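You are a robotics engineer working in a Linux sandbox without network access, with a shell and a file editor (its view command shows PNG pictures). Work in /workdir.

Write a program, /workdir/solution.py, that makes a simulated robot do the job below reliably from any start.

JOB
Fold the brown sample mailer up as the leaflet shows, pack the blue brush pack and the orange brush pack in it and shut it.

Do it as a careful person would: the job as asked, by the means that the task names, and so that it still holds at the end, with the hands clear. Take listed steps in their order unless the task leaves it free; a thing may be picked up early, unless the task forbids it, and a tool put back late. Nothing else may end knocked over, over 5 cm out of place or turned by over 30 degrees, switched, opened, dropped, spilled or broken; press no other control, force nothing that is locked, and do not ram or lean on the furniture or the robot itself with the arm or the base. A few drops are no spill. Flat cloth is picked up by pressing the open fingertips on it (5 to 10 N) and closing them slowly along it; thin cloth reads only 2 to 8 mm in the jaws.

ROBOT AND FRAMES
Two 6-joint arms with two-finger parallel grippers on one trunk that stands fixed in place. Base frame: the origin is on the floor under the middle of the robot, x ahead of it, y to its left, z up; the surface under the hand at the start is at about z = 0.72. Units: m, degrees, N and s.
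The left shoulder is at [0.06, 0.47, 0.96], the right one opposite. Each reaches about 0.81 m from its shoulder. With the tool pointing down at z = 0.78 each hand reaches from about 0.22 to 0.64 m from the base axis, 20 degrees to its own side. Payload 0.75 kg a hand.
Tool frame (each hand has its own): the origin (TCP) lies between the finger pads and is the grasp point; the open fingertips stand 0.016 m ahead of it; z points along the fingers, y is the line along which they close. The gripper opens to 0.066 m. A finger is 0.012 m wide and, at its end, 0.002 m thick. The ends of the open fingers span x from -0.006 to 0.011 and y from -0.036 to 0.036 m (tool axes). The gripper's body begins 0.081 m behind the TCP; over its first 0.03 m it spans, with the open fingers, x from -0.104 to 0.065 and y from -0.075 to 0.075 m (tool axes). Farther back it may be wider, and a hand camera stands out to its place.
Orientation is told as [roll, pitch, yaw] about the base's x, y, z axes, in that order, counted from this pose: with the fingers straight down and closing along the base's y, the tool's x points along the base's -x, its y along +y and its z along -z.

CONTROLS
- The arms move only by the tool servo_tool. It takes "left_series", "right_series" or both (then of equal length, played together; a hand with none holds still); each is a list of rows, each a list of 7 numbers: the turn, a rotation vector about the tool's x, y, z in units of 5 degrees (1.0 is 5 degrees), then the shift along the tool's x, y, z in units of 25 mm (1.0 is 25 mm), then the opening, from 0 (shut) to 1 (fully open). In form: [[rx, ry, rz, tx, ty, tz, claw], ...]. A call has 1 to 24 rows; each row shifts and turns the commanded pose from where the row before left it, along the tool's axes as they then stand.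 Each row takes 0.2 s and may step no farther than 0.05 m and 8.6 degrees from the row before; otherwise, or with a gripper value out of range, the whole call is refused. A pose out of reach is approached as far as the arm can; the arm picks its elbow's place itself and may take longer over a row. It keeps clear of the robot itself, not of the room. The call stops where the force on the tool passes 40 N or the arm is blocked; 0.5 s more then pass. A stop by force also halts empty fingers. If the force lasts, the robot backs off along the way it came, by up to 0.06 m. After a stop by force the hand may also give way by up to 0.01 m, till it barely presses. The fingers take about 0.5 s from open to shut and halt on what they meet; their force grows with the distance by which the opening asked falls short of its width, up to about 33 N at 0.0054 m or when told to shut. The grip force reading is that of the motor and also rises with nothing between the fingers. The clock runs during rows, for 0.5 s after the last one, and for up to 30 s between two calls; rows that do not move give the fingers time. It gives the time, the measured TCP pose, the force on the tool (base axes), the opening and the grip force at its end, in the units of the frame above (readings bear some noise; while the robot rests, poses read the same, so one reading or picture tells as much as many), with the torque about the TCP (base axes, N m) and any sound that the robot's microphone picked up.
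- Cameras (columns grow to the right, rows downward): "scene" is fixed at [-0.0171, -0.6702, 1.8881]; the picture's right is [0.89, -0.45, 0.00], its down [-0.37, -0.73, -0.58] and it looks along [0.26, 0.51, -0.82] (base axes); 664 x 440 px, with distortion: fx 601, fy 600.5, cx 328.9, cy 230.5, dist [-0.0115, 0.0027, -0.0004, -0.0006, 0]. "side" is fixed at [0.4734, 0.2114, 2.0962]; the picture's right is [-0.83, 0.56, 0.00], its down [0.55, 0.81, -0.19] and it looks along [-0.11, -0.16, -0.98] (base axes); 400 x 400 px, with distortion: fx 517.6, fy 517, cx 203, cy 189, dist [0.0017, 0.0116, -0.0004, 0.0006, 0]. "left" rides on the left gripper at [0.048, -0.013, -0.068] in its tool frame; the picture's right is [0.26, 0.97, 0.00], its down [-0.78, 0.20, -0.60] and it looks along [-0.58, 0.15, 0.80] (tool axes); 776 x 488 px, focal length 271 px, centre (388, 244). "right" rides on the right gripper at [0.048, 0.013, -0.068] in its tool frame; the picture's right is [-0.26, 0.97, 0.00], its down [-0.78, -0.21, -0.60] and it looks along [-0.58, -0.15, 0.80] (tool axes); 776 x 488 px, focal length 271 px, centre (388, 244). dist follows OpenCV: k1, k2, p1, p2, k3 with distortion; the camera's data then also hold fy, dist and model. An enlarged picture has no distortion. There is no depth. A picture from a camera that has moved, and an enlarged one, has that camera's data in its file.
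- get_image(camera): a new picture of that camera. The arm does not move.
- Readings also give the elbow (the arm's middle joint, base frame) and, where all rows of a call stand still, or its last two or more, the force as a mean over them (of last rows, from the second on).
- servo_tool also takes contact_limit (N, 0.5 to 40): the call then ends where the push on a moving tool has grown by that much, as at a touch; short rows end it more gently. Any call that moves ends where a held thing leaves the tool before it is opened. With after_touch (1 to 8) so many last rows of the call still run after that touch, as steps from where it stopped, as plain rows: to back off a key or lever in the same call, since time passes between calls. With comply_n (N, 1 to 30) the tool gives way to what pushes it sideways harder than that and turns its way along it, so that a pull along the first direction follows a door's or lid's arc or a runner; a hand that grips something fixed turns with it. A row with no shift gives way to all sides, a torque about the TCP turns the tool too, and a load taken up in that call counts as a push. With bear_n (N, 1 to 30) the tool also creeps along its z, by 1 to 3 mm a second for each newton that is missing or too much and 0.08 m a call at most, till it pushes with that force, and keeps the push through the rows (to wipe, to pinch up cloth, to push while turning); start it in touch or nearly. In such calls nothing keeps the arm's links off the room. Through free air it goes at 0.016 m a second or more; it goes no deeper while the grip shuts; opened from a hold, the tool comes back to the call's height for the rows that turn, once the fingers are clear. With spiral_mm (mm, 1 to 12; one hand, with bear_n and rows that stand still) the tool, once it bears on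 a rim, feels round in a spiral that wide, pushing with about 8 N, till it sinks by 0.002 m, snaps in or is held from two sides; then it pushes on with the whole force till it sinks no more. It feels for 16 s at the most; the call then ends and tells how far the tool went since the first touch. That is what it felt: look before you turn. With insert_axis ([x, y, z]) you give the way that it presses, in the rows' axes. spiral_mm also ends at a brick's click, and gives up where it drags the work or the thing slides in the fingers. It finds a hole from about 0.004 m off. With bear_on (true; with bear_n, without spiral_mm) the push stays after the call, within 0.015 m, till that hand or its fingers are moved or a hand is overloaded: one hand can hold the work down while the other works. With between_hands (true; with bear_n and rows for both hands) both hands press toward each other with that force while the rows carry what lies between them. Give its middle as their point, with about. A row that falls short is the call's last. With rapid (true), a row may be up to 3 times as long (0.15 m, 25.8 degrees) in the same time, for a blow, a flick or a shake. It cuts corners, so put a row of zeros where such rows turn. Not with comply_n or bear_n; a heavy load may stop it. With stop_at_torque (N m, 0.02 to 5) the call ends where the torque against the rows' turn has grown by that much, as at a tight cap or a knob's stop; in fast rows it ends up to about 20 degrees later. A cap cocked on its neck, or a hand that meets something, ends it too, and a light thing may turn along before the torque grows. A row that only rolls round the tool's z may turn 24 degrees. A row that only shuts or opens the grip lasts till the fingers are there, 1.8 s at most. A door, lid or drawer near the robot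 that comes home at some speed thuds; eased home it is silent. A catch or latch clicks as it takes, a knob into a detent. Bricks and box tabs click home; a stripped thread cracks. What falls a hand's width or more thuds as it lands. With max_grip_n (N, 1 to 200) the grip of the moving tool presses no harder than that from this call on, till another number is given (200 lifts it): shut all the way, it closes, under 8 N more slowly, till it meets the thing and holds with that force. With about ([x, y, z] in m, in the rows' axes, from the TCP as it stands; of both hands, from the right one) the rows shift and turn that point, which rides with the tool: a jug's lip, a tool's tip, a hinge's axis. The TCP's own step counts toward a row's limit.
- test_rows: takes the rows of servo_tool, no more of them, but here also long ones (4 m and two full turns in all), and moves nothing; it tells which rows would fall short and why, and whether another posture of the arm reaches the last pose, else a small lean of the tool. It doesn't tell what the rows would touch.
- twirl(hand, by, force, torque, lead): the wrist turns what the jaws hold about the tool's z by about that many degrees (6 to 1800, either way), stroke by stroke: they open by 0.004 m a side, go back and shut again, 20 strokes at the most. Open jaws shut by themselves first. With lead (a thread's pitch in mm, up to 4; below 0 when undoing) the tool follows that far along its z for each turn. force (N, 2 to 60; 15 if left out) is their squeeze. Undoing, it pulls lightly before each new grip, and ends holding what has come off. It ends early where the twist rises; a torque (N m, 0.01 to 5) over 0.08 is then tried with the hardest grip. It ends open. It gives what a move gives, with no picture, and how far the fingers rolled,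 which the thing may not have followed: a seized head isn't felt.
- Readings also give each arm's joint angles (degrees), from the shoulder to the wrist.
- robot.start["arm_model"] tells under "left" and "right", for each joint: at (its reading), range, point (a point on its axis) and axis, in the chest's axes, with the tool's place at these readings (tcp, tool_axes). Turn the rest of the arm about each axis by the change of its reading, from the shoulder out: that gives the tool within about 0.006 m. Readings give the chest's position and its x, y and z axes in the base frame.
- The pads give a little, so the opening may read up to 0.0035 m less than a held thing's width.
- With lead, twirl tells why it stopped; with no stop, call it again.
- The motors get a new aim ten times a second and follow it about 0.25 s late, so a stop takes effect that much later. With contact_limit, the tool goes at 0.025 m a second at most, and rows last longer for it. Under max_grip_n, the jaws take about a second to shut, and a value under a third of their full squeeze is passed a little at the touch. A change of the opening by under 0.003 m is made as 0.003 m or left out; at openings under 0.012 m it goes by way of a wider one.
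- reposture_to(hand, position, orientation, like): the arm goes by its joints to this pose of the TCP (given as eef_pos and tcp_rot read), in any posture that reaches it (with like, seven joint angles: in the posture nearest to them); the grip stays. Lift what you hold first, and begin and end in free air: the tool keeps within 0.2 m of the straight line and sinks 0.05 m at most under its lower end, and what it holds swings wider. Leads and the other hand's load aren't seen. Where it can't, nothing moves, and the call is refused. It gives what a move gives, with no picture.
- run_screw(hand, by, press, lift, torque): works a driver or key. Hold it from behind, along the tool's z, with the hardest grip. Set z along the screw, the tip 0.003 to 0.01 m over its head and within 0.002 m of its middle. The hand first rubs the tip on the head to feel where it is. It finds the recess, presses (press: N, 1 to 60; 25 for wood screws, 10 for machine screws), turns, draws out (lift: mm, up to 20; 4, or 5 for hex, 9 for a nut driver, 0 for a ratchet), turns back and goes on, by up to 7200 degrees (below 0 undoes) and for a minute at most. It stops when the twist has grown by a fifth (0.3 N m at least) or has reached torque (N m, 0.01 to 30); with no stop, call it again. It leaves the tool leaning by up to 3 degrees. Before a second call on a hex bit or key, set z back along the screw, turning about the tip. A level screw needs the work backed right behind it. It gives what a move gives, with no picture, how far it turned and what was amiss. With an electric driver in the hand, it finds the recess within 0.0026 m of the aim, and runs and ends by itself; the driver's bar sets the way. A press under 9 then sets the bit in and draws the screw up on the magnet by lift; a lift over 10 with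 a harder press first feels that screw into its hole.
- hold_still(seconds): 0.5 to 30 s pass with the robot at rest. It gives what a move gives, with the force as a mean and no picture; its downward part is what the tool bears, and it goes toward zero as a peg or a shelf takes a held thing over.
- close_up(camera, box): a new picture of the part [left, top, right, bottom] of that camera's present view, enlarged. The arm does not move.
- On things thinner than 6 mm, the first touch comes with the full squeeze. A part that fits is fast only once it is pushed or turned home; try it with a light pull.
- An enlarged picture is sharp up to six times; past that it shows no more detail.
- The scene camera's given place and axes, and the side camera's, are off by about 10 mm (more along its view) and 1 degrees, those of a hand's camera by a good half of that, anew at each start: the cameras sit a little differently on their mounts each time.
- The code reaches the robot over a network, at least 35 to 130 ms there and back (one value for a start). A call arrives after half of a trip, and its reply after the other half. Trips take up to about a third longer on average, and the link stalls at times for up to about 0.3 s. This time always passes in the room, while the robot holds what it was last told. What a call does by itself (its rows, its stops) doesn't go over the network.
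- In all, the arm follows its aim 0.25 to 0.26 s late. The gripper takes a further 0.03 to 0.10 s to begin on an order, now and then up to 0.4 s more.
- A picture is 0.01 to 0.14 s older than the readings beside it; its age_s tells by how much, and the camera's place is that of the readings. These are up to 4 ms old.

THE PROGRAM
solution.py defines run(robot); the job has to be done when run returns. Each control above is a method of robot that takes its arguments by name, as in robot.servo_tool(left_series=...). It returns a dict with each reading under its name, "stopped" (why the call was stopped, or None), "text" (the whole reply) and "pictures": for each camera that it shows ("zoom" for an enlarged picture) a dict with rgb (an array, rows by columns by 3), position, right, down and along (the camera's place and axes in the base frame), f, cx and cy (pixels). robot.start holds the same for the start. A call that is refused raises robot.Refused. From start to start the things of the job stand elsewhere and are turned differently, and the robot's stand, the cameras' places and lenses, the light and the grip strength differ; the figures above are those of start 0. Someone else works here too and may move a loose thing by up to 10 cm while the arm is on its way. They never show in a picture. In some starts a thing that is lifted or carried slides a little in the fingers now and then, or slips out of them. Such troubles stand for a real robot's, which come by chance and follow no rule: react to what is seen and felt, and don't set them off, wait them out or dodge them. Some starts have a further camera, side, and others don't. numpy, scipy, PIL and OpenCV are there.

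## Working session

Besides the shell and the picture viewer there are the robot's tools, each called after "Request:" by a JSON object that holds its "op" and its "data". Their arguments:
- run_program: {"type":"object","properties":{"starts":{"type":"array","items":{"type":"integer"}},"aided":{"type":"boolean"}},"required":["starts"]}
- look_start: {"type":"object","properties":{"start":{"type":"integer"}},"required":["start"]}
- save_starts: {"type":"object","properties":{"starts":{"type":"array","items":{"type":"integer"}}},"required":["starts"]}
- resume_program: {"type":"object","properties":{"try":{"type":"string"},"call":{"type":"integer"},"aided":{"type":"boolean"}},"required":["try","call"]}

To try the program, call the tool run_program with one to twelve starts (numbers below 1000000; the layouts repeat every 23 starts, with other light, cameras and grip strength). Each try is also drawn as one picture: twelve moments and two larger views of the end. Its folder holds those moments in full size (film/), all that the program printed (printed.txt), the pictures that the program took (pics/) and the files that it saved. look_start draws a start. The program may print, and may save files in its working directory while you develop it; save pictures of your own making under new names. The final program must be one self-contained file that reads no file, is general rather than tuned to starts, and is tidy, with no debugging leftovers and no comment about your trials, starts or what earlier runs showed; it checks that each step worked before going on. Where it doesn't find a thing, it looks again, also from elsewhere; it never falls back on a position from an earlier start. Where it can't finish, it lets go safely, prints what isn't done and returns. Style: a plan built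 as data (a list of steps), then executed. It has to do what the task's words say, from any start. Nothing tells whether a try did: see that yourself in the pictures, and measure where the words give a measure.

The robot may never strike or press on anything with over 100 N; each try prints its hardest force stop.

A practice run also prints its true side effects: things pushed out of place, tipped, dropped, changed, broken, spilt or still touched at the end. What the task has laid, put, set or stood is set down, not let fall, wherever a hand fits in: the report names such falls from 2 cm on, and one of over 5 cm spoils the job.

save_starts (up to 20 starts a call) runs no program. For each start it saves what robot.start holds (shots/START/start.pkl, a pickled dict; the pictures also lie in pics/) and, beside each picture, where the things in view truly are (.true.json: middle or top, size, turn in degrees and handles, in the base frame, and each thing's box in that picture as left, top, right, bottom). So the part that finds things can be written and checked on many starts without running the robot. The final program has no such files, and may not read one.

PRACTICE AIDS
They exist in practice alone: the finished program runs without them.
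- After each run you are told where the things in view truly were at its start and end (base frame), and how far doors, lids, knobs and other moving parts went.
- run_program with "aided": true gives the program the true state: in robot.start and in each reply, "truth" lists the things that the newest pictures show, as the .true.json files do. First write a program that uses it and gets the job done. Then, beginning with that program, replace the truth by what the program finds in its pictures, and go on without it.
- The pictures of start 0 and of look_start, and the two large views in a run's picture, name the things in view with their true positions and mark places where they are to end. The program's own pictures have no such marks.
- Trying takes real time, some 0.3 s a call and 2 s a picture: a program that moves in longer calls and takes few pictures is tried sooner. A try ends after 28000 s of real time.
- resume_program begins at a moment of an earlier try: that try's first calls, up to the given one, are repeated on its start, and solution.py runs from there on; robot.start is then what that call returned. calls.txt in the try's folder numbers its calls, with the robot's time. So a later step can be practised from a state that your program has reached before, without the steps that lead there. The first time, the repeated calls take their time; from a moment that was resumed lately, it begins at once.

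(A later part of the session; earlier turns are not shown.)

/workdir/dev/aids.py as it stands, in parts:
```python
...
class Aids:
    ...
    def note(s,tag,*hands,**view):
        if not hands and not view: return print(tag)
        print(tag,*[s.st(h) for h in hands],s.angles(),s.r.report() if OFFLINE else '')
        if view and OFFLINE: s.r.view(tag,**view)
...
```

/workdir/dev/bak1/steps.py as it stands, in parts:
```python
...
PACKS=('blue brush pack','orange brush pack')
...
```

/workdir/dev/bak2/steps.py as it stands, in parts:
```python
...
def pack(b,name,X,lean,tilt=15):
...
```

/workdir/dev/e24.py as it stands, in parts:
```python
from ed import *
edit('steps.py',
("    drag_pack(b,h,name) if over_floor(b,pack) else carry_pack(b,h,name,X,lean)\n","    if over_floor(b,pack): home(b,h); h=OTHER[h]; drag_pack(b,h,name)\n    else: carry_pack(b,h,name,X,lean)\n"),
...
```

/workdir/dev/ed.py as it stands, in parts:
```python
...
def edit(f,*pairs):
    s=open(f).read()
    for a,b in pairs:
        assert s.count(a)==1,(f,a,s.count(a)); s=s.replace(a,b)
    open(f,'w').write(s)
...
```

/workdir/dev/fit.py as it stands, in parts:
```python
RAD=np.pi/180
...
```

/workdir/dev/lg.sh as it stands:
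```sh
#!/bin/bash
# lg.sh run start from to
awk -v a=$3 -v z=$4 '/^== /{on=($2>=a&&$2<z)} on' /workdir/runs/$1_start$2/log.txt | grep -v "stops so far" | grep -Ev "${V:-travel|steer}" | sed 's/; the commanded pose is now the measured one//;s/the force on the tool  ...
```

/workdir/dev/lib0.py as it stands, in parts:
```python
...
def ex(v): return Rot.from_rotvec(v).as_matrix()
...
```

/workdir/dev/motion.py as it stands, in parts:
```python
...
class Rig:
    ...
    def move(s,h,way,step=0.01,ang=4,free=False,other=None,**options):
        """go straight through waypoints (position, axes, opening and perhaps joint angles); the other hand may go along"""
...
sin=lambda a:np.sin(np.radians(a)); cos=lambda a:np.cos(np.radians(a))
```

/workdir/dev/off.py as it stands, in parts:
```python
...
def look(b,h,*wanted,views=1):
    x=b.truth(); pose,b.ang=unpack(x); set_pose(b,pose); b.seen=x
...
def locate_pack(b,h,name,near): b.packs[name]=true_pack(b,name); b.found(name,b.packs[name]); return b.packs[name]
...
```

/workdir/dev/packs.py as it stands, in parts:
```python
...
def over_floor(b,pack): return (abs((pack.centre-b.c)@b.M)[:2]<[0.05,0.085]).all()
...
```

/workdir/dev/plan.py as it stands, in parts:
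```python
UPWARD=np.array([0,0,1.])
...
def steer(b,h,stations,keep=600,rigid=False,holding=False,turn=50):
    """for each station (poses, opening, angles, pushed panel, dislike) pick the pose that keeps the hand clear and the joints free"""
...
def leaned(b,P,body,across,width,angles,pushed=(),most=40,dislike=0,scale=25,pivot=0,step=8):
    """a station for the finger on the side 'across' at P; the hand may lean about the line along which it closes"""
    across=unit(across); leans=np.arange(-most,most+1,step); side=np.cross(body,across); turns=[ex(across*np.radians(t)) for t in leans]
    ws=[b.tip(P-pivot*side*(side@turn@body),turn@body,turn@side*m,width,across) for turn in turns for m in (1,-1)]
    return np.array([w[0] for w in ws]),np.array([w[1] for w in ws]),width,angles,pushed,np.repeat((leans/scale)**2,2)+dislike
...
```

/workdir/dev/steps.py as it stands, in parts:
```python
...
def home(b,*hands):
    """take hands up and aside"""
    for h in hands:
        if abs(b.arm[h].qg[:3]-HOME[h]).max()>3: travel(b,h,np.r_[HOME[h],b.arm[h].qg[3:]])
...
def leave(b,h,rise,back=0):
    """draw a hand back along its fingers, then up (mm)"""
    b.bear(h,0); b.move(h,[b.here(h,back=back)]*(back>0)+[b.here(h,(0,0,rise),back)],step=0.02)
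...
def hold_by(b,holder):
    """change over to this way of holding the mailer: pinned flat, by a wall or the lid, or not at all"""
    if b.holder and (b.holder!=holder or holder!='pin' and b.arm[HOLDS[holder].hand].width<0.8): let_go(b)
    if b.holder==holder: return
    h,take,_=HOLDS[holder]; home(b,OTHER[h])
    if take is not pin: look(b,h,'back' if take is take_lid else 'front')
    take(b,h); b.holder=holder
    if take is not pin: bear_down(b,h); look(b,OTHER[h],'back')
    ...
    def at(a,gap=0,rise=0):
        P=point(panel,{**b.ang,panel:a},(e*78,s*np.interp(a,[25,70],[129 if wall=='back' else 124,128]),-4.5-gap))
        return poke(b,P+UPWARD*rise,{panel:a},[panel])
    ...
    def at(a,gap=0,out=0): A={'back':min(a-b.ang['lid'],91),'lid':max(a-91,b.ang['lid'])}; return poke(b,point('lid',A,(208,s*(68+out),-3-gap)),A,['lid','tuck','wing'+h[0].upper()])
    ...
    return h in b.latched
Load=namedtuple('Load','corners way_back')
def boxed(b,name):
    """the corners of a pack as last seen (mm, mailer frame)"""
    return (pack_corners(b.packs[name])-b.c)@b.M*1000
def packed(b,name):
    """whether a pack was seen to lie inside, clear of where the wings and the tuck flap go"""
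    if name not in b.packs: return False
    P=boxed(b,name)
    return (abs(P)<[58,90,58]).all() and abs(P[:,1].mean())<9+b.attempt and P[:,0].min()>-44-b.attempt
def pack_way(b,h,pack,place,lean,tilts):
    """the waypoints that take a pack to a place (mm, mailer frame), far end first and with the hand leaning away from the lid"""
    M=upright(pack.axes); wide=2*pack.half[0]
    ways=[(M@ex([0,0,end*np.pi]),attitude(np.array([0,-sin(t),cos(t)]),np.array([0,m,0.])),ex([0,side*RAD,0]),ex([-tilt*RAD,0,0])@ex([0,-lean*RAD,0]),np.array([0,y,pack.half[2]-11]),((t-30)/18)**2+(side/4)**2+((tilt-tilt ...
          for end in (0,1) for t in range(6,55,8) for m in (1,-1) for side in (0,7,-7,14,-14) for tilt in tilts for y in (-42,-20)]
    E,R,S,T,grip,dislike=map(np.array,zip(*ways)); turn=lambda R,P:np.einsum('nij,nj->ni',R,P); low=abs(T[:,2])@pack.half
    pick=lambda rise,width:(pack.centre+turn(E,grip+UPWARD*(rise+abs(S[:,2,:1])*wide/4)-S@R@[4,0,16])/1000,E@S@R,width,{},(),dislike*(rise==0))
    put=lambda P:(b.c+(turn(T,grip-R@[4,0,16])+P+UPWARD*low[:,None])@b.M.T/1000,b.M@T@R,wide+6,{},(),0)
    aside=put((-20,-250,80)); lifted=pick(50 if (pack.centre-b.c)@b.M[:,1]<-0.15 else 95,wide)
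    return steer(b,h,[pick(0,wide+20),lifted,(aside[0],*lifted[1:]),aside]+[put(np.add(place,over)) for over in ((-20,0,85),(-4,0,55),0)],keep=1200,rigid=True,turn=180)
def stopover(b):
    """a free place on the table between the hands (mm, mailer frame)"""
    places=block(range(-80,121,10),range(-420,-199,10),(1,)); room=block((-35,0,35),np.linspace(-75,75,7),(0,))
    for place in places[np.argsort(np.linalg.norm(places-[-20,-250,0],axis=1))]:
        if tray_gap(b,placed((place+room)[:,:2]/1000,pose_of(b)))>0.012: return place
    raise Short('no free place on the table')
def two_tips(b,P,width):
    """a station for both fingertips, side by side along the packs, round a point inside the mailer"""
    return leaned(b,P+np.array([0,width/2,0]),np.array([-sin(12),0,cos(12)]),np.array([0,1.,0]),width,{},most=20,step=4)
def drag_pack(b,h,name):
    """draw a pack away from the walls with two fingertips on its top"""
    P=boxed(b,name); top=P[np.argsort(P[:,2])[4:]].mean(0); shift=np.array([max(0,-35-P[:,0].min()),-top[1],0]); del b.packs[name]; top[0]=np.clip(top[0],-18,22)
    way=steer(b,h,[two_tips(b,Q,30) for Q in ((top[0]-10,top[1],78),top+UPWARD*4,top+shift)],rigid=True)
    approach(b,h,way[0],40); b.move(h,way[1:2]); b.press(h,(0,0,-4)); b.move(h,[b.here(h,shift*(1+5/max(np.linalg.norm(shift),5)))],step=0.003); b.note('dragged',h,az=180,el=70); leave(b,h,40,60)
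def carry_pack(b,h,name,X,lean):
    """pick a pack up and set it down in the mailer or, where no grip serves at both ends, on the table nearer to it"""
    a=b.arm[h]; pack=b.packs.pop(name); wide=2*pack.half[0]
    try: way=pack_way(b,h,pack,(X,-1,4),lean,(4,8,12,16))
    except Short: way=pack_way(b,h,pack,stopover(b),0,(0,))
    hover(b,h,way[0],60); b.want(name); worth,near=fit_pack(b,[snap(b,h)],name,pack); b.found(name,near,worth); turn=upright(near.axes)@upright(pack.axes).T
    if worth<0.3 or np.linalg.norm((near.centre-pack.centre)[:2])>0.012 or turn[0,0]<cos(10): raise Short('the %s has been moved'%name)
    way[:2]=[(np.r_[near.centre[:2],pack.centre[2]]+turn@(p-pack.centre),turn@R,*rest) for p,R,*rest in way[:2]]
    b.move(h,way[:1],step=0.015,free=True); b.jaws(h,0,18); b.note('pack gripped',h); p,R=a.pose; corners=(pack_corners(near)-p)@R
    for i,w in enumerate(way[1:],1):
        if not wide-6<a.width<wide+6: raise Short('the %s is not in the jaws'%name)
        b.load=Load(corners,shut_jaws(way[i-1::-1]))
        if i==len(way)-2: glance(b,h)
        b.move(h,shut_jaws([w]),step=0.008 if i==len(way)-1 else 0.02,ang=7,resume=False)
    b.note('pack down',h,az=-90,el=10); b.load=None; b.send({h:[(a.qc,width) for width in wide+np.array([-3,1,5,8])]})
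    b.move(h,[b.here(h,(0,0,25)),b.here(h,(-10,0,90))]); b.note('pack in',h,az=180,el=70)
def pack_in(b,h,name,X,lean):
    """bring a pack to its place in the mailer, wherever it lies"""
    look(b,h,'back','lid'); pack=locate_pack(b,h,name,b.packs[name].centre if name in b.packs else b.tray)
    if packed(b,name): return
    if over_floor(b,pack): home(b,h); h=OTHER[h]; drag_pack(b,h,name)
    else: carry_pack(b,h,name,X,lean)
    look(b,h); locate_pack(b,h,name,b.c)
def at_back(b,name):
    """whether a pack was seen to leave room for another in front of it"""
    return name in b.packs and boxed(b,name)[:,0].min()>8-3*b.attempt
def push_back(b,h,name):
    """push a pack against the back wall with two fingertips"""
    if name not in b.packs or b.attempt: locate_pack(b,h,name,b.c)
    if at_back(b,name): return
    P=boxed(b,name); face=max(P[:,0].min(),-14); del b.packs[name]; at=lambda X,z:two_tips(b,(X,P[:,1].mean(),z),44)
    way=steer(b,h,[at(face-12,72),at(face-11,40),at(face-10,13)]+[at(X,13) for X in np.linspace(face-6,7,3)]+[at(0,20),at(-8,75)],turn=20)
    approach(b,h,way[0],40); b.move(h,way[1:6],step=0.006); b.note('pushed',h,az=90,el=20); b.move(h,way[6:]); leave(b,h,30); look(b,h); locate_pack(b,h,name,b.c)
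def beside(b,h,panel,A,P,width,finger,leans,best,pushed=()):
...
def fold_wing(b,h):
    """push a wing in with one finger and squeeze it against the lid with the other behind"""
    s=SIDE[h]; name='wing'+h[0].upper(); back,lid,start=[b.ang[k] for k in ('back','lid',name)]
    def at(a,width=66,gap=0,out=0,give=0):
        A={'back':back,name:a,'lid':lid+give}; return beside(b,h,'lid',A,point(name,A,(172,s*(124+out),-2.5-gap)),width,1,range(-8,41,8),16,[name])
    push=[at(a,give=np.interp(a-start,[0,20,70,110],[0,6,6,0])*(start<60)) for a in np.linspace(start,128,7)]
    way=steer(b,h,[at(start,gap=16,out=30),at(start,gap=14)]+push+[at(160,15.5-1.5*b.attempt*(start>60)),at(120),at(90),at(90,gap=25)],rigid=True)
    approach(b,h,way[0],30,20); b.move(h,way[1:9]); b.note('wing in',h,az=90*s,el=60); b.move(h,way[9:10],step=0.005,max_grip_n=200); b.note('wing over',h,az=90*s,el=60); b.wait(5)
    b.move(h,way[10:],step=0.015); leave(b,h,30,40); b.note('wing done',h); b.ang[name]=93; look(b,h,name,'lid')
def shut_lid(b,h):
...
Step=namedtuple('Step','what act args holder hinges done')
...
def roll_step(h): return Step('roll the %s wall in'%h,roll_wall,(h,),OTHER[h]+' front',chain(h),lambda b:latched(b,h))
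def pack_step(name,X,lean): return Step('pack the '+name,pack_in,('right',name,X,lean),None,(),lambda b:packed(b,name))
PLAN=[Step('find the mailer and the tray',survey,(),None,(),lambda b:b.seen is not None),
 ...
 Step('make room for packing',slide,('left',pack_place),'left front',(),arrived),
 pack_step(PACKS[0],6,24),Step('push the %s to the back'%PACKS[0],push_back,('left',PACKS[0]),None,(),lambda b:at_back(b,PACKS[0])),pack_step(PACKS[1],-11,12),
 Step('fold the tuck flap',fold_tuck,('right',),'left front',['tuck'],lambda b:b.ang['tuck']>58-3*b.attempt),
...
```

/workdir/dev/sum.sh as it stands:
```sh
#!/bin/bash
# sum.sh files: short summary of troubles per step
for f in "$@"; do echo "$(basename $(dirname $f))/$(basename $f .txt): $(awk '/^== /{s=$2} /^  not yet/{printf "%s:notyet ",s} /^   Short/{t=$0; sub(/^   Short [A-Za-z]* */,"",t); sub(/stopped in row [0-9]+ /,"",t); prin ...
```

```bash
cd /workdir/dev; W=260 ./sum.sh /tmp/out/{0..22}.txt | cut -c5-; for i in $(seq 0 19); do echo "$i: $(awk '/^== /{on=($2==17)} on' /tmp/out/$i.txt | grep -E "steer|pack down|blue b" | tail -4 | grep -v "err .* tilt 0$x" | sed 's/ *steer//;s/pack down//;s/ w3.*|m/ m/' | tr '\n' ' ' | cut -c1-130)"; done; cat drv.py f.sh all.sh
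```

```text
0: later @23
1: later @23
2: 9:[force [('slide', 257), ('carry', 53), ('mo] later @23
3: 9:[force [('slide', 257), ('carry', 53), ('mo] later @23
4: later @23
5: later @23
6: later @23
7: later @23
8: later @23
9: later @23
10: later @23
11: later @23
12: later @23
13: later @23
14: 19:notyet later @23
15: later @23
16: 9:[force [('slide', 257), ('carry', 53), ('mo] later @23
17: 19:notyet later @23
18: later @23
19: later @23
20: @22
21: @20
22: 9:[force [('slide', 257), ('carry', 53), ('mo] later @23
0:  66 (23,-108,-128) (25,-153,-81) (25,-153,-81)  r[  7 -42  41] F[0 0 0] m [0 0] -0 t0 R.tipp>blue:9 R.tipm>blue:9 
1:  72 (22,-169,-169) (25,-153,-81) (25,-153,-81)  r[  7 -43  40] F[0 0 0] m [0 0] 0 t0 R.tipp>blue:9 R.tipm>blue:9 
2:  84 (22,167,167) (25,-153,-81) (25,-153,-81)  r[  7 -43  40] F[0 0 0] m [0 0] -0 t0 R.tipp>blue:9 R.tipm>blue:9 
3:  47 (22,-123,-123) (25,-153,-81) (25,-153,-81)  r[  7 -43  40] F[0 0 0] m [0 0] 0 t0 R.tipp>blue:9 R.tipm>blue:9 
4:  70 (30,-60,-60) (31,-132,-78) (31,-132,-78)  r[  7 -21  30] F[0 0 0] m [0 0] -0 t0 R.tipp>blue:9 R.tipm>blue:9 R.finm>front:0 
5:  71 (38,-39,141) (34,-125,106) (34,-125,106)  r[  7 -21  35] F[0 0 0] m [0 0] 0 t0 R.tipp>blue:9 R.tipm>blue:9 
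6:  57 (30,-74,-74) (31,-132,-78) (31,-132,-78)  r[  7 -21  30] F[0 0 0] m [0 0] -0 t0 R.tipp>blue:9 R.tipm>blue:9 R.finm>front:0 
7:  58 (22,-121,59) (29,-140,99) (29,-140,99)  r[  7 -38  36] F[-2  1  5] m [0 0] 0 t0 R.tipp>blue:9 R.tipm>blue:9 R.finp>innerR:5 
8:  71 (23,-109,-89) (27,-146,-81) (27,-146,-81)  r[  7 -41  37] F[-1  0  2] m [0 0] 0 t0 R.tipp>blue:9 R.tipm>blue:9 R.finm>innerR:3
9:  53 (22,-134,46) (25,-153,99) (25,-153,99)  r[  7 -43  40] F[0 0 0] m [0 0] 0 t0 R.tipp>blue:9 R.tipm>blue:9 
10:  60 (22,-104,-104) (29,-140,-81) (29,-140,-81)  r[  7 -37  38] F[-2  1  6] m [0 0] 0 t0 R.tipp>blue:9 R.tipm>blue:9 R.finm>innerR:
11:  83 (22,168,168) (25,-153,-81) (25,-153,-81)  r[  7 -43  40] F[0 0 0] m [0 0] 0 t0 R.tipp>blue:9 R.tipm>blue:9 
12:  57 (38,-73,107) (34,-125,106) (34,-125,106)  r[  7 -21  35] F[0 0 0] m [0 0] 0 t0 R.tipp>blue:9 R.tipm>blue:9 
13:  55 (22,-126,54) (25,-153,99) (25,-153,99)  r[  7 -42  40] F[0 0 0] m [0 0] 0 t0 R.tipp>blue:9 R.tipm>blue:9 
14:  72 (22,-170,10) (25,-153,99) (25,-153,99)  r[  7 -43  40] F[0 0 0] m [0 0] 0 t0 R.tipp>blue:9 R.tipm>blue:9 
15:  85 (22,155,155) (25,-153,-81) (25,-153,-81)  r[  7 -43  40] F[0 0 0] m [0 0] 0 t0 R.tipp>blue:9 R.tipm>blue:9 
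16:  59 (23,-113,-133) (25,-153,-81) (25,-153,-81)  r[  7 -42  41] F[0 0 0] m [0 0] -0 t0 R.tipp>blue:9 R.tipm>blue:9 
17:  75 (39,-72,122) (34,-125,106) (34,-125,106)  r[  7 -21  35] F[0 0 0] m [0 0] 0 t0 R.tipp>blue:9 R.tipm>blue:9 
18:  61 (38,-60,120) (34,-125,106) (34,-125,106)  r[  7 -21  35] F[0 0 0] m [0 0] 0 t0 R.tipp>blue:9 R.tipm>blue:9 
19:  80 (22,179,179) (25,-153,-81) (25,-153,-81)  r[  7 -43  40] F[0 0 0] m [0 0] 0 t0 R.tipp>blue:10 R.tipm>blue:9 
import sys,os,traceback,time
import sim
for _f in ('lib0','kin','model','motion','plan','see','look','fit','track','packs','steps','aids'): exec(compile(open(f'/workdir/dev/{_f}.py').read(),_f,'exec'))
OFFLINE=True; EYES=os.environ.get('E'); CK=os.environ.get('CK','/tmp/ck'+'e'*bool(EYES)); EVENT=None
for _f in ['off']*(not EYES)+os.environ.get('X','').split(): exec(compile(open(f'/workdir/dev/{_f}.py').read(),_f,'exec'))
n,a,z=map(int,sys.argv[1:4]); kw=eval('dict(%s)'%(sys.argv[4] if len(sys.argv)>4 else ''))
r=sim.Robot(n,**kw); b=Rig(r); os.makedirs(CK,exist_ok=True); t0=time.time(); r.event=EVENT
if a:
    st,d=pickle.load(open(f'{CK}/{n}_{a}.pkl','rb')); r.restore(st); b.__dict__.update(d); b.seen=state_of(b)
try:
    for i in range(a,min(z,len(PLAN))):
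        b.tag=i; print('==',i,PLAN[i].what,'t=%.0f calls=%d real %.0f'%(r.d.time,r.calls,time.time()-t0),flush=True); assert attempt(b,PLAN[i]),'gave up'
        if not os.environ.get('NOSAVE'): pickle.dump((r.state(),{k:v for k,v in b.__dict__.items() if k!='r'}),open(f'{CK}/{n}_{i+1}.pkl','wb'))
except Exception: print(traceback.format_exc(limit=-4)); b.note('fail',*HANDS,az=200)
if r.frames: r.frames=r.frames[-16:]; r.sheet()
#!/bin/bash
# f.sh layout from to : run offline, condensed
python3 drv.py $1 $2 $3 "mu_f=0.9,mu_c=0.7,mu_t=0.8" > /tmp/o$1.txt 2>&1; grep -v "travel" /tmp/o$1.txt | sed 's/[LR].tip[pm]>front:[0-9]* *//g' | cut -c1-${W:-200}
#!/bin/bash
# all.sh from to "grep pattern" kw layouts...
a=$1; z=$2; pat=$3; kw=$4; shift 4; mkdir -p /tmp/out
printf '%s\n' "$@" | OMP_NUM_THREADS=1 xargs -P${P:-2} -I{} sh -c "python3 drv.py {} $a $z '$kw' > /tmp/out/{}.txt 2>&1"
for n in "$@"; do
 if grep -qE "^fail" /tmp/out/$n.txt; then echo "$n: $(grep '^==' /tmp/out/$n.txt | tail -1 | cut -d' ' -f2-5) $(grep -E '^(Short|Runt|.*Error)' /tmp/out/$n.txt | tail -1 | cut -c1-90) $(grep -oE 'File "steps", line [0-9]+' /tmp/out/$n.txt | tail -1| cut -d' ' -f4)"; fi
 grep -E "^($pat)" /tmp/out/$n.txt | sed "s/^/$n: /;s/F\[[^]]*\]//" | cut -c1-${W:-130}; done; echo finished
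```

```bash
cd /workdir/dev; for n in 2 16; do awk '/^== /{on=($2==9)} on' /tmp/out/$n.txt | grep -v travel | cut -c1-260; done; for n in 14; do awk '/^== /{on=($2==19)} on' /tmp/out/$n.txt | grep -v travel | cut -c1-200; done;  for s in 92 94 95 97 98 100 102 103 107 109 113 114; do echo "$s $(./lg.sh 059 $s 9 10 | grep -E "carried" | cut -c1-100)"; done
```

```text
== 9 shift the mailer for its right side t=308 calls=148 real 154
   steer 5 (20,95,89) (25,53,96)
front gripped l[-53  56  45] F[-2  0  5] w3  |m [0 0] 0 t0 R.tipm>front:2 L.tipp>front:23 L.tipm>front:22
   place [0.335 0.24  0.   ] spare [13.  8. 14. 18.]
  ! stopped: force
   Short Short force [('slide', 257), ('carry', 53), ('move', 100), ('send', 84)]
stopped l[-150  106   44] F[-4  1 22] w3 r[ 288 -365  344] F[0 0 0] w30 back=78 topR=-0 |m [-76  83] 29 t0 L.tipp>front:27 L.tipm>front:29
  stopped: force
   steer 6 (12,99,90) (20,38,93)
front gripped l[-53  56  45] F[-2  1  7] w3  |m [0 0] -0 t0 L.tipp>front:26 L.tipm>front:23
   place [0.335 0.24  0.   ] spare [13.  8. 14. 18.]
carried to [0.335 0.24  0.   ] l[-53  57  45] F[-2  3  5] w3  |m [1 1] 0 t0 L.tipp>front:26 L.tipm>front:24
== 9 shift the mailer for its right side t=307 calls=152 real 135
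   steer 5 (20,95,89) (25,53,96)
front gripped l[-52  55  45] F[4 0 1] w3  |m [ 1 -1] -0 t0 R.tipm>front:1 L.tipp>front:23 L.tipm>front:23
   place [0.355 0.12  0.   ] spare [25. 23. 26. 30.]
  ! stopped: force
   Short Short force [('slide', 257), ('carry', 53), ('move', 100), ('send', 84)]
stopped l[-53  55  45] F[-3  3 20] w3 r[ 114 -337  373] F[0 0 0] w30  |m [ 0 -1] 0 t0 L.tipp>front:26 L.tipm>front:24
  stopped: force
== 19 pack the orange brush pack t=566 calls=272 real 282
   orange at [ 185. -310.   13.] tilt 0  0.00 err [0. 0. 0.] yaw 0.0 true tilt 0
   steer 61 (38,-170,10) (32,-108,98) (32,-108,98)
   orange at [ 185. -310.   13.] tilt 0  1.00 err [0. 0. 0.] yaw 0.0 true tilt 0
pack gripped r[ 144 -317   11] F[0 0 0] w38  |m [0 0] 0 t0 R.tipp>orange:9 R.tipm>orange:9
pack down r[-10 -38  42] F[-3 -2  8] w38  |m [0 0] 0 t0 R.tipp>orange:10 R.tipm>orange:10 R.finp>topR:9 R.finp>front:3
pack in r[-21 -43 120] F[0 0 0] w46 outerR=89 |m [-15   5] 8 t0 R.finp>front:4 R.finp>topR:6 R.tipp>orange:9 R.tipm>orange:9
   orange at [-19.   1.  12.] tilt 0  0.00 err [0. 0. 0.] yaw 0.0 true tilt 0
  not yet
   orange at [-19.   1.  12.] tilt 0  0.00 err [0. 0. 0.] yaw 0.0 true tilt 0
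92 carried to [0.355 0.12  0.   ] l[-58  58  45] F[-4  4  5] w2 front=88 |m [-5  1] -1 t0 
94 carried to [0.335 0.25  0.   ] l[-56  56  46] F[-1  3  6] w2 front=87 |m [-2  2] 1 t0 
95 carried to [0.335 0.23  0.   ] l[-58  58  46] F[-3  6 12] w2 front=86 back=76 |m [-2  5] 2 t0 
97 carried to [0.34 0.18 0.  ] l[-55  56  46] F[ 3 -2 -2] w2 front=86 |m [-1  1] 0 t0 
98 carried to [0.35 0.14 0.  ] l[-55  54  47] F[ 3 -1 -1] w2 front=86 |m [-1 -1] -0 t0 
100 carried to [0.365 0.12  0.   ] l[-55  53  46] F[ 1 -1 -1] w2 back=78 |m [-2  1] 0 t0 
102 carried to [0.355 0.12  0.   ] l[-57  55  47] F[ 3 -2 -2] w2 front=86 |m [-3  0] 1 t0 
103 carried to [0.355 0.19  0.   ] l[-59  53  47] F[ 3 -1  0] w2 front=86 |m [-4  1] -0 t0 
107 carried to [ 0.345  0.13  -3.   ] l[-57  56  46] F[ 4 -2  1] w2 back=77 |m [-4 -2] 0 t0 
109 carried to [0.355 0.12  0.   ] l[-54  56  48] F[ 3 -1  1] w2  |m [1 1] -0 t0 
113 carried to [0.35 0.15 0.  ] l[-56  54  47] F[ 3 -2  0] w2 front=86 |m [-1  1] -1 t0 
114 carried to [0.325 0.27  0.   ] l[-57  56  45] F[-2  3  7] w2 front=86 |m [-2  5] 2 t0 
```

```bash
cd /workdir/runs; for s in 92 95 102 103 107 113 114; do echo "$s $(../dev/lg.sh 059 $s 17 19 | grep "blue b at" | tail -3 | sed -n '1p;3p' | cut -c13-30 | tr '\n' ' ')"; done; grep -l "^dragged" */log.txt | while read f; do echo "--- $f"; grep -E "^dragged|(blue b|orange) at" $f | grep -B1 -A2 "^dragged" | cut -c1-120; done | head -50
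```

```text
92  [22. -3. 12.] til  [31. -3. 13.] til 
95  [20.  6. 13.] til  [31.  7. 12.] til 
102  [20.  3. 12.] til  [31.  2. 12.] til 
103  [19.  1. 12.] til  [30.  3. 12.] til 
107  [18.  1. 12.] til  [32. -2. 12.] til 
113  [19.  5. 12.] til  [31.  4. 12.] til 
114  [23.  3. 12.] til  [30.  6. 12.] til 
--- 044_start12/log.txt
dragged [  0.355   0.15  -10.001] l[  2 118   2] F[-8 -1 13] w0 r[   2 -213    0] F[3 4 1] w0  |m [26 -9] 20 t0 
dragged [  0.355   0.15  -10.001] l[  4 121   2] F[-8 -1 11] w0 r[   6 -213    0] F[3 3 1] w0  |m [22 -5] 15 t0 
dragged [  0.355   0.15  -10.001] l[  4 125   2] F[-4 -2 10] w0 r[   7 -213    3] F[4 3 4] w0  |m [15 -3] 11 t0 
dragged [  0.355   0.15  -10.001] l[  8 124   2] F[-3  0 14] w0 r[   8 -215    3] F[5 4 2] w0  |m [ 8 -2] 7 t0 
--- 058_start74/log.txt
   blue b at [10. 10. 13.] tilt 1  0.94 err [-2. -4.  1.] yaw -0.1 true tilt 0
dragged l[11  0 22] F[-3  6  9] w30 front=89 wingR=64 |m [ 2 -9] 0 t0 
   blue b at [ 9. 14. 12.] tilt 0  1.00 err [-1.  2.  0.] yaw -0.2 true tilt 0
   blue b at [10. 13. 13.] tilt 0  0.98 err [-0.  1.  1.] yaw -0.1 true tilt 0
```

```bash
cd /workdir/dev; for s in 92 94 95 97 98 100 102 103 107 109 113 114; do echo "$s $(./lg.sh 059 $s 21 23 | grep -E "^wing (over|done)" | grep -oE "w[0-9]+ |wing[LR]=[0-9]+" | grep -v w66 | tr '\n' ' ') | $(./lg.sh 059 $s 20 21 | grep -E "^flap" | grep -oE "tuck=[0-9]+" | tr '\n' ' ') | $(./lg.sh 059 $s 23 24 | grep -E "^pressed" | grep -oE "\[[^]]*\] F\[[^]]*\]" | tr '\n' ' ')"; done; V=travel ./lg.sh 059 109 21 22 | grep steer;  V=travel ./lg.sh 059 103 21 22 | grep -E "steer|^wing"; V=travel ./lg.sh 059 102 21 22 | grep -E "steer|^wing"
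```

```text
92 w16  wingR=162 wingR=96 w16  wingL=163 wingL=96  | tuck=1 tuck=110 tuck=63  | [-48  45  68] F[-1  1  8] 
94 w15  wingR=162 wingR=96 w16  wingL=161 wingL=94  | tuck=109 tuck=63  | [-47  44  67] F[0 0 7] 
95 w14  wingR=165 wingR=96 w14  wingL=163 wingL=96  | tuck=108 tuck=62  | [-49  45  67] F[0 0 7] 
97 w15  wingR=162 wingR=96 w16  wingL=160 wingL=94  | tuck=109 tuck=63  | [-46  44  64] F[ 1 -2  4] 
98 w15  wingR=162 wingR=93 w15  wingL=162 wingL=95  | tuck=108 tuck=62  | [-49  45  66] F[-1  0  8] 
100 w15  wingR=162 wingR=95 w15  wingL=162 wingL=95  | tuck=109 tuck=63  | [-48  44  68] F[-1 -1  9] 
102 w14  wingR=163 wingR=96 w14  wingL=164 wingL=96  | tuck=109 tuck=63  | [-48  45  66] F[-1  1 10] 
103 w16  wingR=163 wingR=85 w14  wingR=165 wingR=96 w16  wingL=161 wingL=95  | tuck=109 tuck=63  | [-48  45  68] F[ 0  0 11] 
107 w16  wingR=162 wingR=96 w16  wingL=161 wingL=94  | tuck=1 tuck=108 tuck=62  | [-48  44  68] F[0 0 8] 
109 w12  wingR=167 wingR=76 w12  wingR=168 wingR=100 w16  wingL=162 wingL=95  | tuck=109 tuck=63  | [-41  41  74] F[ 1 -1 10] [-41  42  73] F[ 1 -1 14] [-42  43  72] F[ 2 -1 18] [-46  42  73] F[-2  3 13] [-46  43  72] F[ 1 -2 15] [-47  43  71] F[ 3 -3 21] [-49  43  70] F[ 0 -2  9] 
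113 w16  wingR=161 wingR=95 w16  wingL=161 wingL=95  | tuck=109 tuck=63  | [-48  44  67] F[0 0 7] 
114 w16  wingR=162 wingR=95 w14  wingL=164 wingL=97  | tuck=111 tuck=64  | [-46  43  68] F[1 0 7] 
   steer 2 (74,-90,95) (74,-92,115) (74,-92,109) (74,-90,95) (74,-90,95)
   steer 2 (74,-89,84) (74,-89,84) (74,-89,84) (74,-89,84) (74,-89,84)
   steer 2 (74,-90,92) (74,-92,112) (74,-91,106) (74,-90,92) (74,-90,92)
wing in r[ 51 -57 122] F[-3 -5  1] w66 lid=-0 wingR=133 |m [-1 -1] -1 t0 
wing over r[ 45 -43 123] F[-4 -5  2] w16 wingR=163 |m [ 0 -1] 0 t0 
wing done r[  44 -149  163] F[ 2  2 -2] w66 wingR=85 |m [ 0 -1] -1 t0 
   steer 1 (74,-89,81) (74,-89,81) (74,-89,81) (74,-89,81) (74,-89,81)
wing in r[ 55 -59 123] F[-2 -4  1] w66 wingR=134 |m [-1  0] -1 t0 
wing over r[ 48 -45 124] F[-2 -5  2] w14 wingR=165 |m [-1  0] -1 t0 
wing done r[  48 -148  164] F[ 2  2 -2] w66 lid=-1 wingR=96 |m [-1  0] -1 t0 
   steer 2 (74,-90,96) (74,-92,115) (74,-92,109) (74,-90,96) (74,-90,96)
wing in r[ 51 -59 120] F[-3 -5  2] w66 lid=-0 wingR=131 |m [-1  0] 0 t2 
wing over r[ 46 -45 121] F[-4 -5  2] w14 wingR=163 |m [-1  1] 0 t1 
wing done r[  43 -149  161] F[ 3  2 -3] w66 lid=-1 wingR=96 |m [-1  1] 0 t1 
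```

```bash
cd /workdir/dev; mkdir -p bak5; cp *.py bak5/; cat ed.py; cat off.py; cat > /tmp/e.py <<'EOF'
import sys; sys.path.insert(0,'/workdir/dev')
from ed import *
edit('steps.py',
("""def packed(b,name):
    \"\"\"whether a pack was seen to lie inside, clear of where the wings and the tuck flap go\"\"\"
    if name not in b.packs: return False
    P=boxed(b,name)
    return (abs(P)<[58,90,58]).all() and abs(P[:,1].mean())<9+b.attempt and P[:,0].min()>-44-b.attempt
def pack_way(b,h,pack,place,lean,tilts):""",
"""def packed(b,name,berth):
    \"\"\"whether a pack was seen to lie inside, far enough from the front wall and from where the wings go\"\"\"
    if name not in b.packs: return False
    P=boxed(b,name)
    return (abs(P)<[58,90,58]).all() and abs(P[:,1].mean())<berth.aside+b.attempt and P[:,0].min()>berth.front-2*b.attempt
def pack_way(b,h,pack,place,lean,tilts,most):"""),
("Load=namedtuple('Load','corners way_back')\n","Load=namedtuple('Load','corners way_back')\nBerth=namedtuple('Berth','front aside place lean',defaults=(None,None))\n"),
("((t-30)/18)**2+","((t-18)/18)**2+"),
("for t in range(6,55,8) for m in (1,-1) for side","for t in range(6,most+1,8) for m in (1,-1) for side"),
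("""def drag_pack(b,h,name):
    \"\"\"draw a pack away from the walls with two fingertips on its top\"\"\"
    P=boxed(b,name); top=P[np.argsort(P[:,2])[4:]].mean(0); shift=np.array([max(0,-35-P[:,0].min()),-top[1],0]); del b.packs[name]; top[0]=np.clip(top[0],-18,22)
    way=steer(b,h,[two_tips(b,Q,30) for Q in ((top[0]-10,top[1],78),top+UPWARD*4,top+shift)],rigid=True)
""","""def drag_pack(b,name,berth):
    \"\"\"hold the mailer and draw a pack away from the walls with two fingertips on its top\"\"\"
    P=boxed(b,name); top=P[np.argsort(P[:,2])[4:]].mean(0); shift=np.array([max(0,berth.front+6-P[:,0].min()),-top[1],0]); del b.packs[name]
    h='left'; top+=[np.clip(top[0],-18,22)-top[0],25,0]; hold_by(b,'side')
    way=steer(b,h,[two_tips(b,Q,30,20) for Q in ((top[0]-10,top[1]+20,78),top+UPWARD*4,top+shift)],rigid=True)
"""),
("b.note('dragged',h,az=180,el=70); leave(b,h,40,60)","b.note('dragged',h,az=180,el=70); leave(b,h,40,60)\n    hold_by(b,None); look(b,h); locate_pack(b,h,name,b.c)"),
("""def two_tips(b,P,width):
    \"\"\"a station for both fingertips, side by side along the packs, round a point inside the mailer\"\"\"
    return leaned(b,P+np.array([0,width/2,0]),np.array([-sin(12),0,cos(12)]),np.array([0,1.,0]),width,{},most=20,step=4)
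""","""def two_tips(b,P,width,roll=0):
    \"\"\"a station for both fingertips, side by side along the packs, round a point inside the mailer\"\"\"
    turn=ex([-roll*RAD,0,0])
    return leaned(b,P+turn[:,1]*width/2,turn@[-sin(12),0,cos(12)],turn[:,1],width,{},most=20,step=4)
"""),
("two_tips(b,Q,30,20)","two_tips(b,Q,0,20)"),
("with two fingertips on its top","with the fingertips on its top"),
("""def carry_pack(b,h,name,X,lean):
    \"\"\"pick a pack up and set it down in the mailer or, where no grip serves at both ends, on the table nearer to it\"\"\"
    a=b.arm[h]; pack=b.packs.pop(name); wide=2*pack.half[0]
    try: way=pack_way(b,h,pack,(X,-1,4),lean,(4,8,12,16))
    except Short: way=pack_way(b,h,pack,stopover(b),0,(0,))
""","""def carry_pack(b,h,name,way):
    \"\"\"pick a pack up, if it is still in its place, and set it down at the end of its way\"\"\"
    a=b.arm[h]; pack=b.packs.pop(name); wide=2*pack.half[0]
"""),
("""def pack_in(b,h,name,X,lean):
    \"\"\"bring a pack to its place in the mailer, wherever it lies\"\"\"
    look(b,h,'back','lid'); pack=locate_pack(b,h,name,b.packs[name].centre if name in b.packs else b.tray)
    if packed(b,name): return
    if over_floor(b,pack): home(b,h); h=OTHER[h]; drag_pack(b,h,name)
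    else: carry_pack(b,h,name,X,lean)
    look(b,h); locate_pack(b,h,name,b.c)
def at_back(b,name):
    \"\"\"whether a pack was seen to leave room for another in front of it\"\"\"
    return name in b.packs and boxed(b,name)[:,0].min()>8-3*b.attempt
def push_back(b,h,name):
    \"\"\"push a pack against the back wall with two fingertips\"\"\"
    if name not in b.packs or b.attempt: locate_pack(b,h,name,b.c)
    if at_back(b,name): return
    P=boxed(b,name); face=max(P[:,0].min(),-14); del b.packs[name]; at=lambda X,z:two_tips(b,(X,P[:,1].mean(),z),44)
    way=steer(b,h,[at(face-12,72),at(face-11,40),at(face-10,13)]+[at(X,13) for X in np.linspace(face-6,7,3)]+[at(0,20),at(-8,75)],turn=20)
""","""def pack_in(b,h,name,berth):
    \"\"\"bring a pack to its place in the mailer; where no grip serves at both ends, set it down on the table on the way\"\"\"
    look(b,h,'back','lid'); pack=locate_pack(b,h,name,b.packs[name].centre if name in b.packs else b.tray)
    if packed(b,name,berth): return
    if over_floor(b,pack): return drag_pack(b,name,berth)
    try: way=pack_way(b,h,pack,berth.place,berth.lean,(4,),22)
    except NoWay:
        place=stopover(b); carry_pack(b,h,name,pack_way(b,h,pack,place,0,(0,),54))
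        way=pack_way(b,h,locate_pack(b,h,name,b.c+b.M@place/1000),berth.place,berth.lean,(4,),30)
    carry_pack(b,h,name,way); look(b,h); locate_pack(b,h,name,b.c)
def push_back(b,h,name,berth):
    \"\"\"push a pack against the back wall with two fingertips, aslant if it lies off the middle\"\"\"
    if name not in b.packs or b.attempt: locate_pack(b,h,name,b.c)
    if packed(b,name,berth): return
    P=boxed(b,name); face=max(P[:,0].min(),-16); Y=P[:,1].mean()
    if face>berth.front: return drag_pack(b,name,berth)
    del b.packs[name]; at=lambda X,z,done=0:two_tips(b,(X,Y-done*np.clip(Y,face-13,13-face),z),44)
    way=steer(b,h,[at(face-12,72),at(face-11,40),at(face-10,13)]+[at(face-6+u*(13-face),13,u) for u in (0,0.5,1)]+[at(0,20,1),at(-8,75,1)],turn=20)
"""),
("def pack_step(name,X,lean): return Step('pack the '+name,pack_in,('right',name,X,lean),None,(),lambda b:packed(b,name))",
 "def pack_step(what,act,h,name,berth): return Step(what%name,act,(h,name,berth),None,(),lambda b:packed(b,name,berth))"),
(" pack_step(PACKS[0],6,24),Step('push the %s to the back'%PACKS[0],push_back,('left',PACKS[0]),None,(),lambda b:at_back(b,PACKS[0])),pack_step(PACKS[1],-11,12),",
 " pack_step('pack the %s',pack_in,'right',PACKS[0],Berth(-17,13,(6,-2,4),24)),\n pack_step('push the %s to the back',push_back,'left',PACKS[0],Berth(8,6)),\n pack_step('pack the %s',pack_in,'right',PACKS[1],Berth(-44,7,(-11,-3,4),12)),"),
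("at(160,15.5-1.5*b.attempt*(start>60))","at(160,15.5-1.5*max(b.attempt-1,0)*(start>60))"),
("b.move(h,way[10:],step=0.015); leave(b,h,30,40); b.note('wing done',h)","b.move(h,way[10:12],step=0.006,ang=3); b.move(h,way[12:],step=0.015); leave(b,h,30,40); b.note('wing done',h)"),
)
EOF
python3 /tmp/e.py; pgrep -af drv.py | head -2; ./all.sh 17 20 "pack down|dragged|pushed|   Short|  not" "mu_f=0.9,mu_c=0.7,mu_t=0.6" 0 4 5 6 12 17
```

```text
import re
def edit(f,*pairs):
    s=open(f).read()
    for a,b in pairs:
        assert s.count(a)==1,(f,a,s.count(a)); s=s.replace(a,b)
    open(f,'w').write(s)
def cut(f,start,end,new=''):
    s=open(f).read(); i=s.index(start); k=s.index(end,i) if end else len(s); open(f,'w').write(s[:i]+new+s[k:])
"""truth instead of pictures, for quick offline checks"""
def look(b,h,*wanted,views=1):
    x=b.truth(); pose,b.ang=unpack(x); set_pose(b,pose); b.seen=x
def glance(b,h): pass
def snap(b,h): return None
def true_pack(b,name):
    B=b.r.d.body(name.split()[0]); return Pack(B.xpos.copy(),B.xmat.reshape(3,3)@ex([0,0,np.pi/2]),FLAT)
def fit_pack(b,views,name,rough): return 1,true_pack(b,name)
def locate_pack(b,h,name,near): b.packs[name]=true_pack(b,name); b.found(name,b.packs[name]); return b.packs[name]
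def survey(b):
    for h in HANDS: b.swing(h,np.r_[HOME[h],0,90,45]); b.jaws(h,66)
    look(b,0); t=b.T['black sample tray']; b.tray=np.array([*t['centre'][:2],np.radians(t['yaw'])]); note_room(b)
PLAN[0]=PLAN[0]._replace(act=survey)
17405 xargs -P2 -I{} sh -c python3 drv.py {} 0 30 'mu_f=1.1,mu_c=0.7,mu_t=0.6' > /tmp/out/{}.txt 2>&1
18866 sh -c python3 drv.py 22 0 30 'mu_f=1.1,mu_c=0.7,mu_t=0.6' > /tmp/out/22.txt 2>&1
0: pack down r[  8 -43  29]  w38  |m [0 0] -0 t0 R.tipp>blue:10 R.tipm>blue:10 R.finm>front:3 R.finm>innerR:1
0: pushed l[ 7  0 13]  w44  |m [0 0] 0 t0 L.tipp>blue:4 L.tipm>blue:1
0: pack down r[ -6 -43  31]  w39 front=83 topR=92 |m [0 0] -0 t0 R.tipp>orange:10 R.tipm>orange:11 R.finm>front:7 R.finm>innerR:1
4: pack down r[  7 -37  38]  w38 topR=94 innerR=87 |m [0 0] 0 t0 R.tipp>blue:9 R.tipm>blue:10 R.finm>innerR:9
4: pushed l[ 7  0 13]  w44  |m [0 0] -0 t0 L.tipm>blue:1
4: pack down r[ -7 -44  29]  w40 front=83 topR=92 innerR=88 |m [0 0] -0 t0 R.tipp>orange:10 R.tipm>orange:10 R.finm>front:3
5: pack down r[  7 -37  39]  w38 topR=94 innerR=87 |m [0 0] 0 t0 R.tipp>blue:9 R.tipm>blue:9 R.finm>innerR:7
5: pushed l[ 7  0 13]  w44  |m [0 0] -0 t0 L.tipp>blue:0 L.tipm>blue:1
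5: pack down r[ -6 -43  32]  w39 front=83 topR=91 innerR=88 |m [0 0] -0 t0 R.tipp>orange:11 R.tipm>orange:10 R.finm>front:8
6: pack down r[  7 -37  38]  w38 topR=94 innerR=87 |m [0 0] 0 t0 R.tipp>blue:9 R.tipm>blue:9 R.finm>innerR:9
6: pushed l[ 7  0 13]  w44  |m [0 0] -0 t0 L.tipm>blue:1
6: pack down r[ -6 -43  31]  w38 front=83 topR=91 innerR=88 |m [0 0] -0 t0 R.tipp>orange:11 R.tipm>orange:11 R.finm>front:7 R.finm
12: pack down r[  7 -38  36]  w38  |m [0 0] 0 t0 R.tipp>blue:10 R.tipm>blue:10 R.finp>innerR:6
12: pushed l[ 7  0 13]  w44  |m [0 0] 0 t0 L.tipm>blue:2 L.tipp>blue:1
12: pack down r[ -6 -43  31]  w38 front=83 topR=92 |m [0 0] -0 t0 R.tipp>orange:10 R.tipm>orange:10 R.finm>front:5 R.finm>innerR:0
17: pack down r[  7 -37  39]  w39 topR=94 innerR=87 |m [0 0] 0 t0 R.tipp>blue:9 R.tipm>blue:9 R.finm>innerR:7
17: pushed l[ 7 -1 14]  w44  |m [0 0] 0 t0 L.tipm>blue:2 L.tipp>blue:2
17: pack down r[ -19 -269   12]  w40  |m [0 0] 0 t0 R.tipp>orange:9 R.tipm>orange:10
17: pack down r[ -6 -43  31]  w38 front=83 topR=92 innerR=88 |m [0 0] -0 t0 R.tipp>orange:10 R.tipm>orange:10 R.finm>front:5 R.fin
finished
```

```bash
cd /workdir/dev; python3 - <<'EOF'
from ed import *
edit('steps.py',("for y in (-42,-20)]","for y in (-26,-10)]"),("+(y/50)**2)","+((y+26)/12)**2)"))
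EOF
W=170 ./all.sh 17 20 "pack down|pack in|dragged|   Short|  not" "mu_f=0.9,mu_c=0.7,mu_t=0.6" 0 4 5 12 17 | sed 's/R.tip[pm]>[a-z]*:[0-9]* *//g'; grep -h "steer" /tmp/out/{0,4,5,12,17}.txt | cut -c1-60 | tr '\n' ';'
```

```text
0: pack down r[  9 -28  27]  w39  |m [0 0] -0 t0 R.finm>front:3
0: pack in r[ -3 -28 115]  w46 topR=92 |m [-3 -1] -0 t0 R.finm>front:2 
0: pack down r[ -6 -27  30]  w39 front=83 |m [0 0] -0 t1 R.finp>front:6
0: pack in r[-21 -29 112]  w46 lid=1 topR=91 |m [-5 -2] -1 t0 R.finp>front:4 R.rail>lid:0
4: pack down r[  9 -28  27]  w38  |m [0 0] -0 t0 R.finm>front:1
4: pack in r[ -3 -28 115]  w46 topR=92 |m [-3 -1] -0 t0 R.finm>front:2 
4: pack down r[ -6 -27  33]  w41 front=83 |m [0 0] -0 t0 R.finm>front:7
4: pack in r[-21 -29 111]  w46 lid=1 |m [-4 -2] -1 t0 R.finm>front:5 R.rail>wingR:0
5: pack down r[  9 -28  27]  w38  |m [0 0] -0 t0 R.finm>front:2
5: pack in r[ -3 -28 115]  w46 topR=92 |m [-3 -1] -0 t0 R.finm>front:2 
5: pack down r[ -5 -27  32]  w39 front=83 |m [0 0] -0 t0 R.finm>front:6
5: pack in r[-21 -29 112]  w46 lid=1 |m [-5 -2] -1 t0 R.finm>front:6 R.rail>wingR:0
12: pack down r[  9 -28  27]  w38  |m [0 0] -0 t0 R.finm>front:1
12: pack in r[ -3 -28 115]  w46 topR=92 |m [-3 -1] -0 t0 R.finm>front:2 
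12: pack down r[ -6 -27  30]  w38 front=83 |m [0 0] -0 t1 R.finm>front:6
12: pack in r[-21 -29 112]  w46 lid=1 topR=90 innerR=89 |m [-6 -3] -2 t0 R.finm>front:4 R.rail>wingR:0
17: pack down r[  9 -28  27]  w39 topR=92 |m [0 0] -0 t0 R.finm>front:2
17: pack in r[ -3 -28 115]  w46  |m [-3 -1] -0 t0 R.finm>front:2 
17: pack down r[ -19 -259   12]  w40  |m [0 0] 0 t0 
17: pack in r[ -30 -260   98]  w46  |m [0 0] 0 t0 
17: pack down r[ -5 -28  29]  w38 front=83 topR=91 innerR=90 |m [0 0] -0 t0 R.finm>front:8 R.finm>innerR:2
17: pack in r[-21 -29 111]  w46 lid=1 wingR=-1 |m [-6 -2] -1 t0 R.finm>front:3 R.finm>innerR:4 R.rail>wingR:1
finished
   steer 69 (23,-108,-128) (29,-140,-81) (29,-140,-81);   steer 5 (8,-180,180) (4,-180,180) (12,-180,180);   steer 56 (23,-108,52) (21,-122,95) (21,-122,95);   steer 79 (22,-60,-60) (29,-140,-81) (29,-140,-81);   steer 5 (8,-180,180) (4,-180,-180) (12,180,180);   steer 76 (26,-91,-54) (21,-122,-85) (21,-122,-85);   steer 86 (22,-39,-39) (29,-140,-81) (29,-140,-81);   steer 5 (8,180,180) (4,-180,-180) (12,180,180);   steer 82 (23,-56,-36) (21,-122,-85) (21,-122,-85);   steer 69 (22,-73,-73) (29,-140,-81) (29,-140,-81);   steer 5 (8,-180,-180) (4,180,180) (12,-180,-180);   steer 41 (22,-73,-73) (21,-122,-85) (21,-122,-85);   steer 85 (23,-80,-60) (29,-140,-81) (29,-140,-81);   steer 5 (8,-180,-180) (4,-180,-180) (12,180,180);   steer 42 (15,-130,-62) (6,-90,-90) (6,-90,-90);   steer 54 (30,-90,-90) (28,-112,-83) (28,-112,-83);
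```

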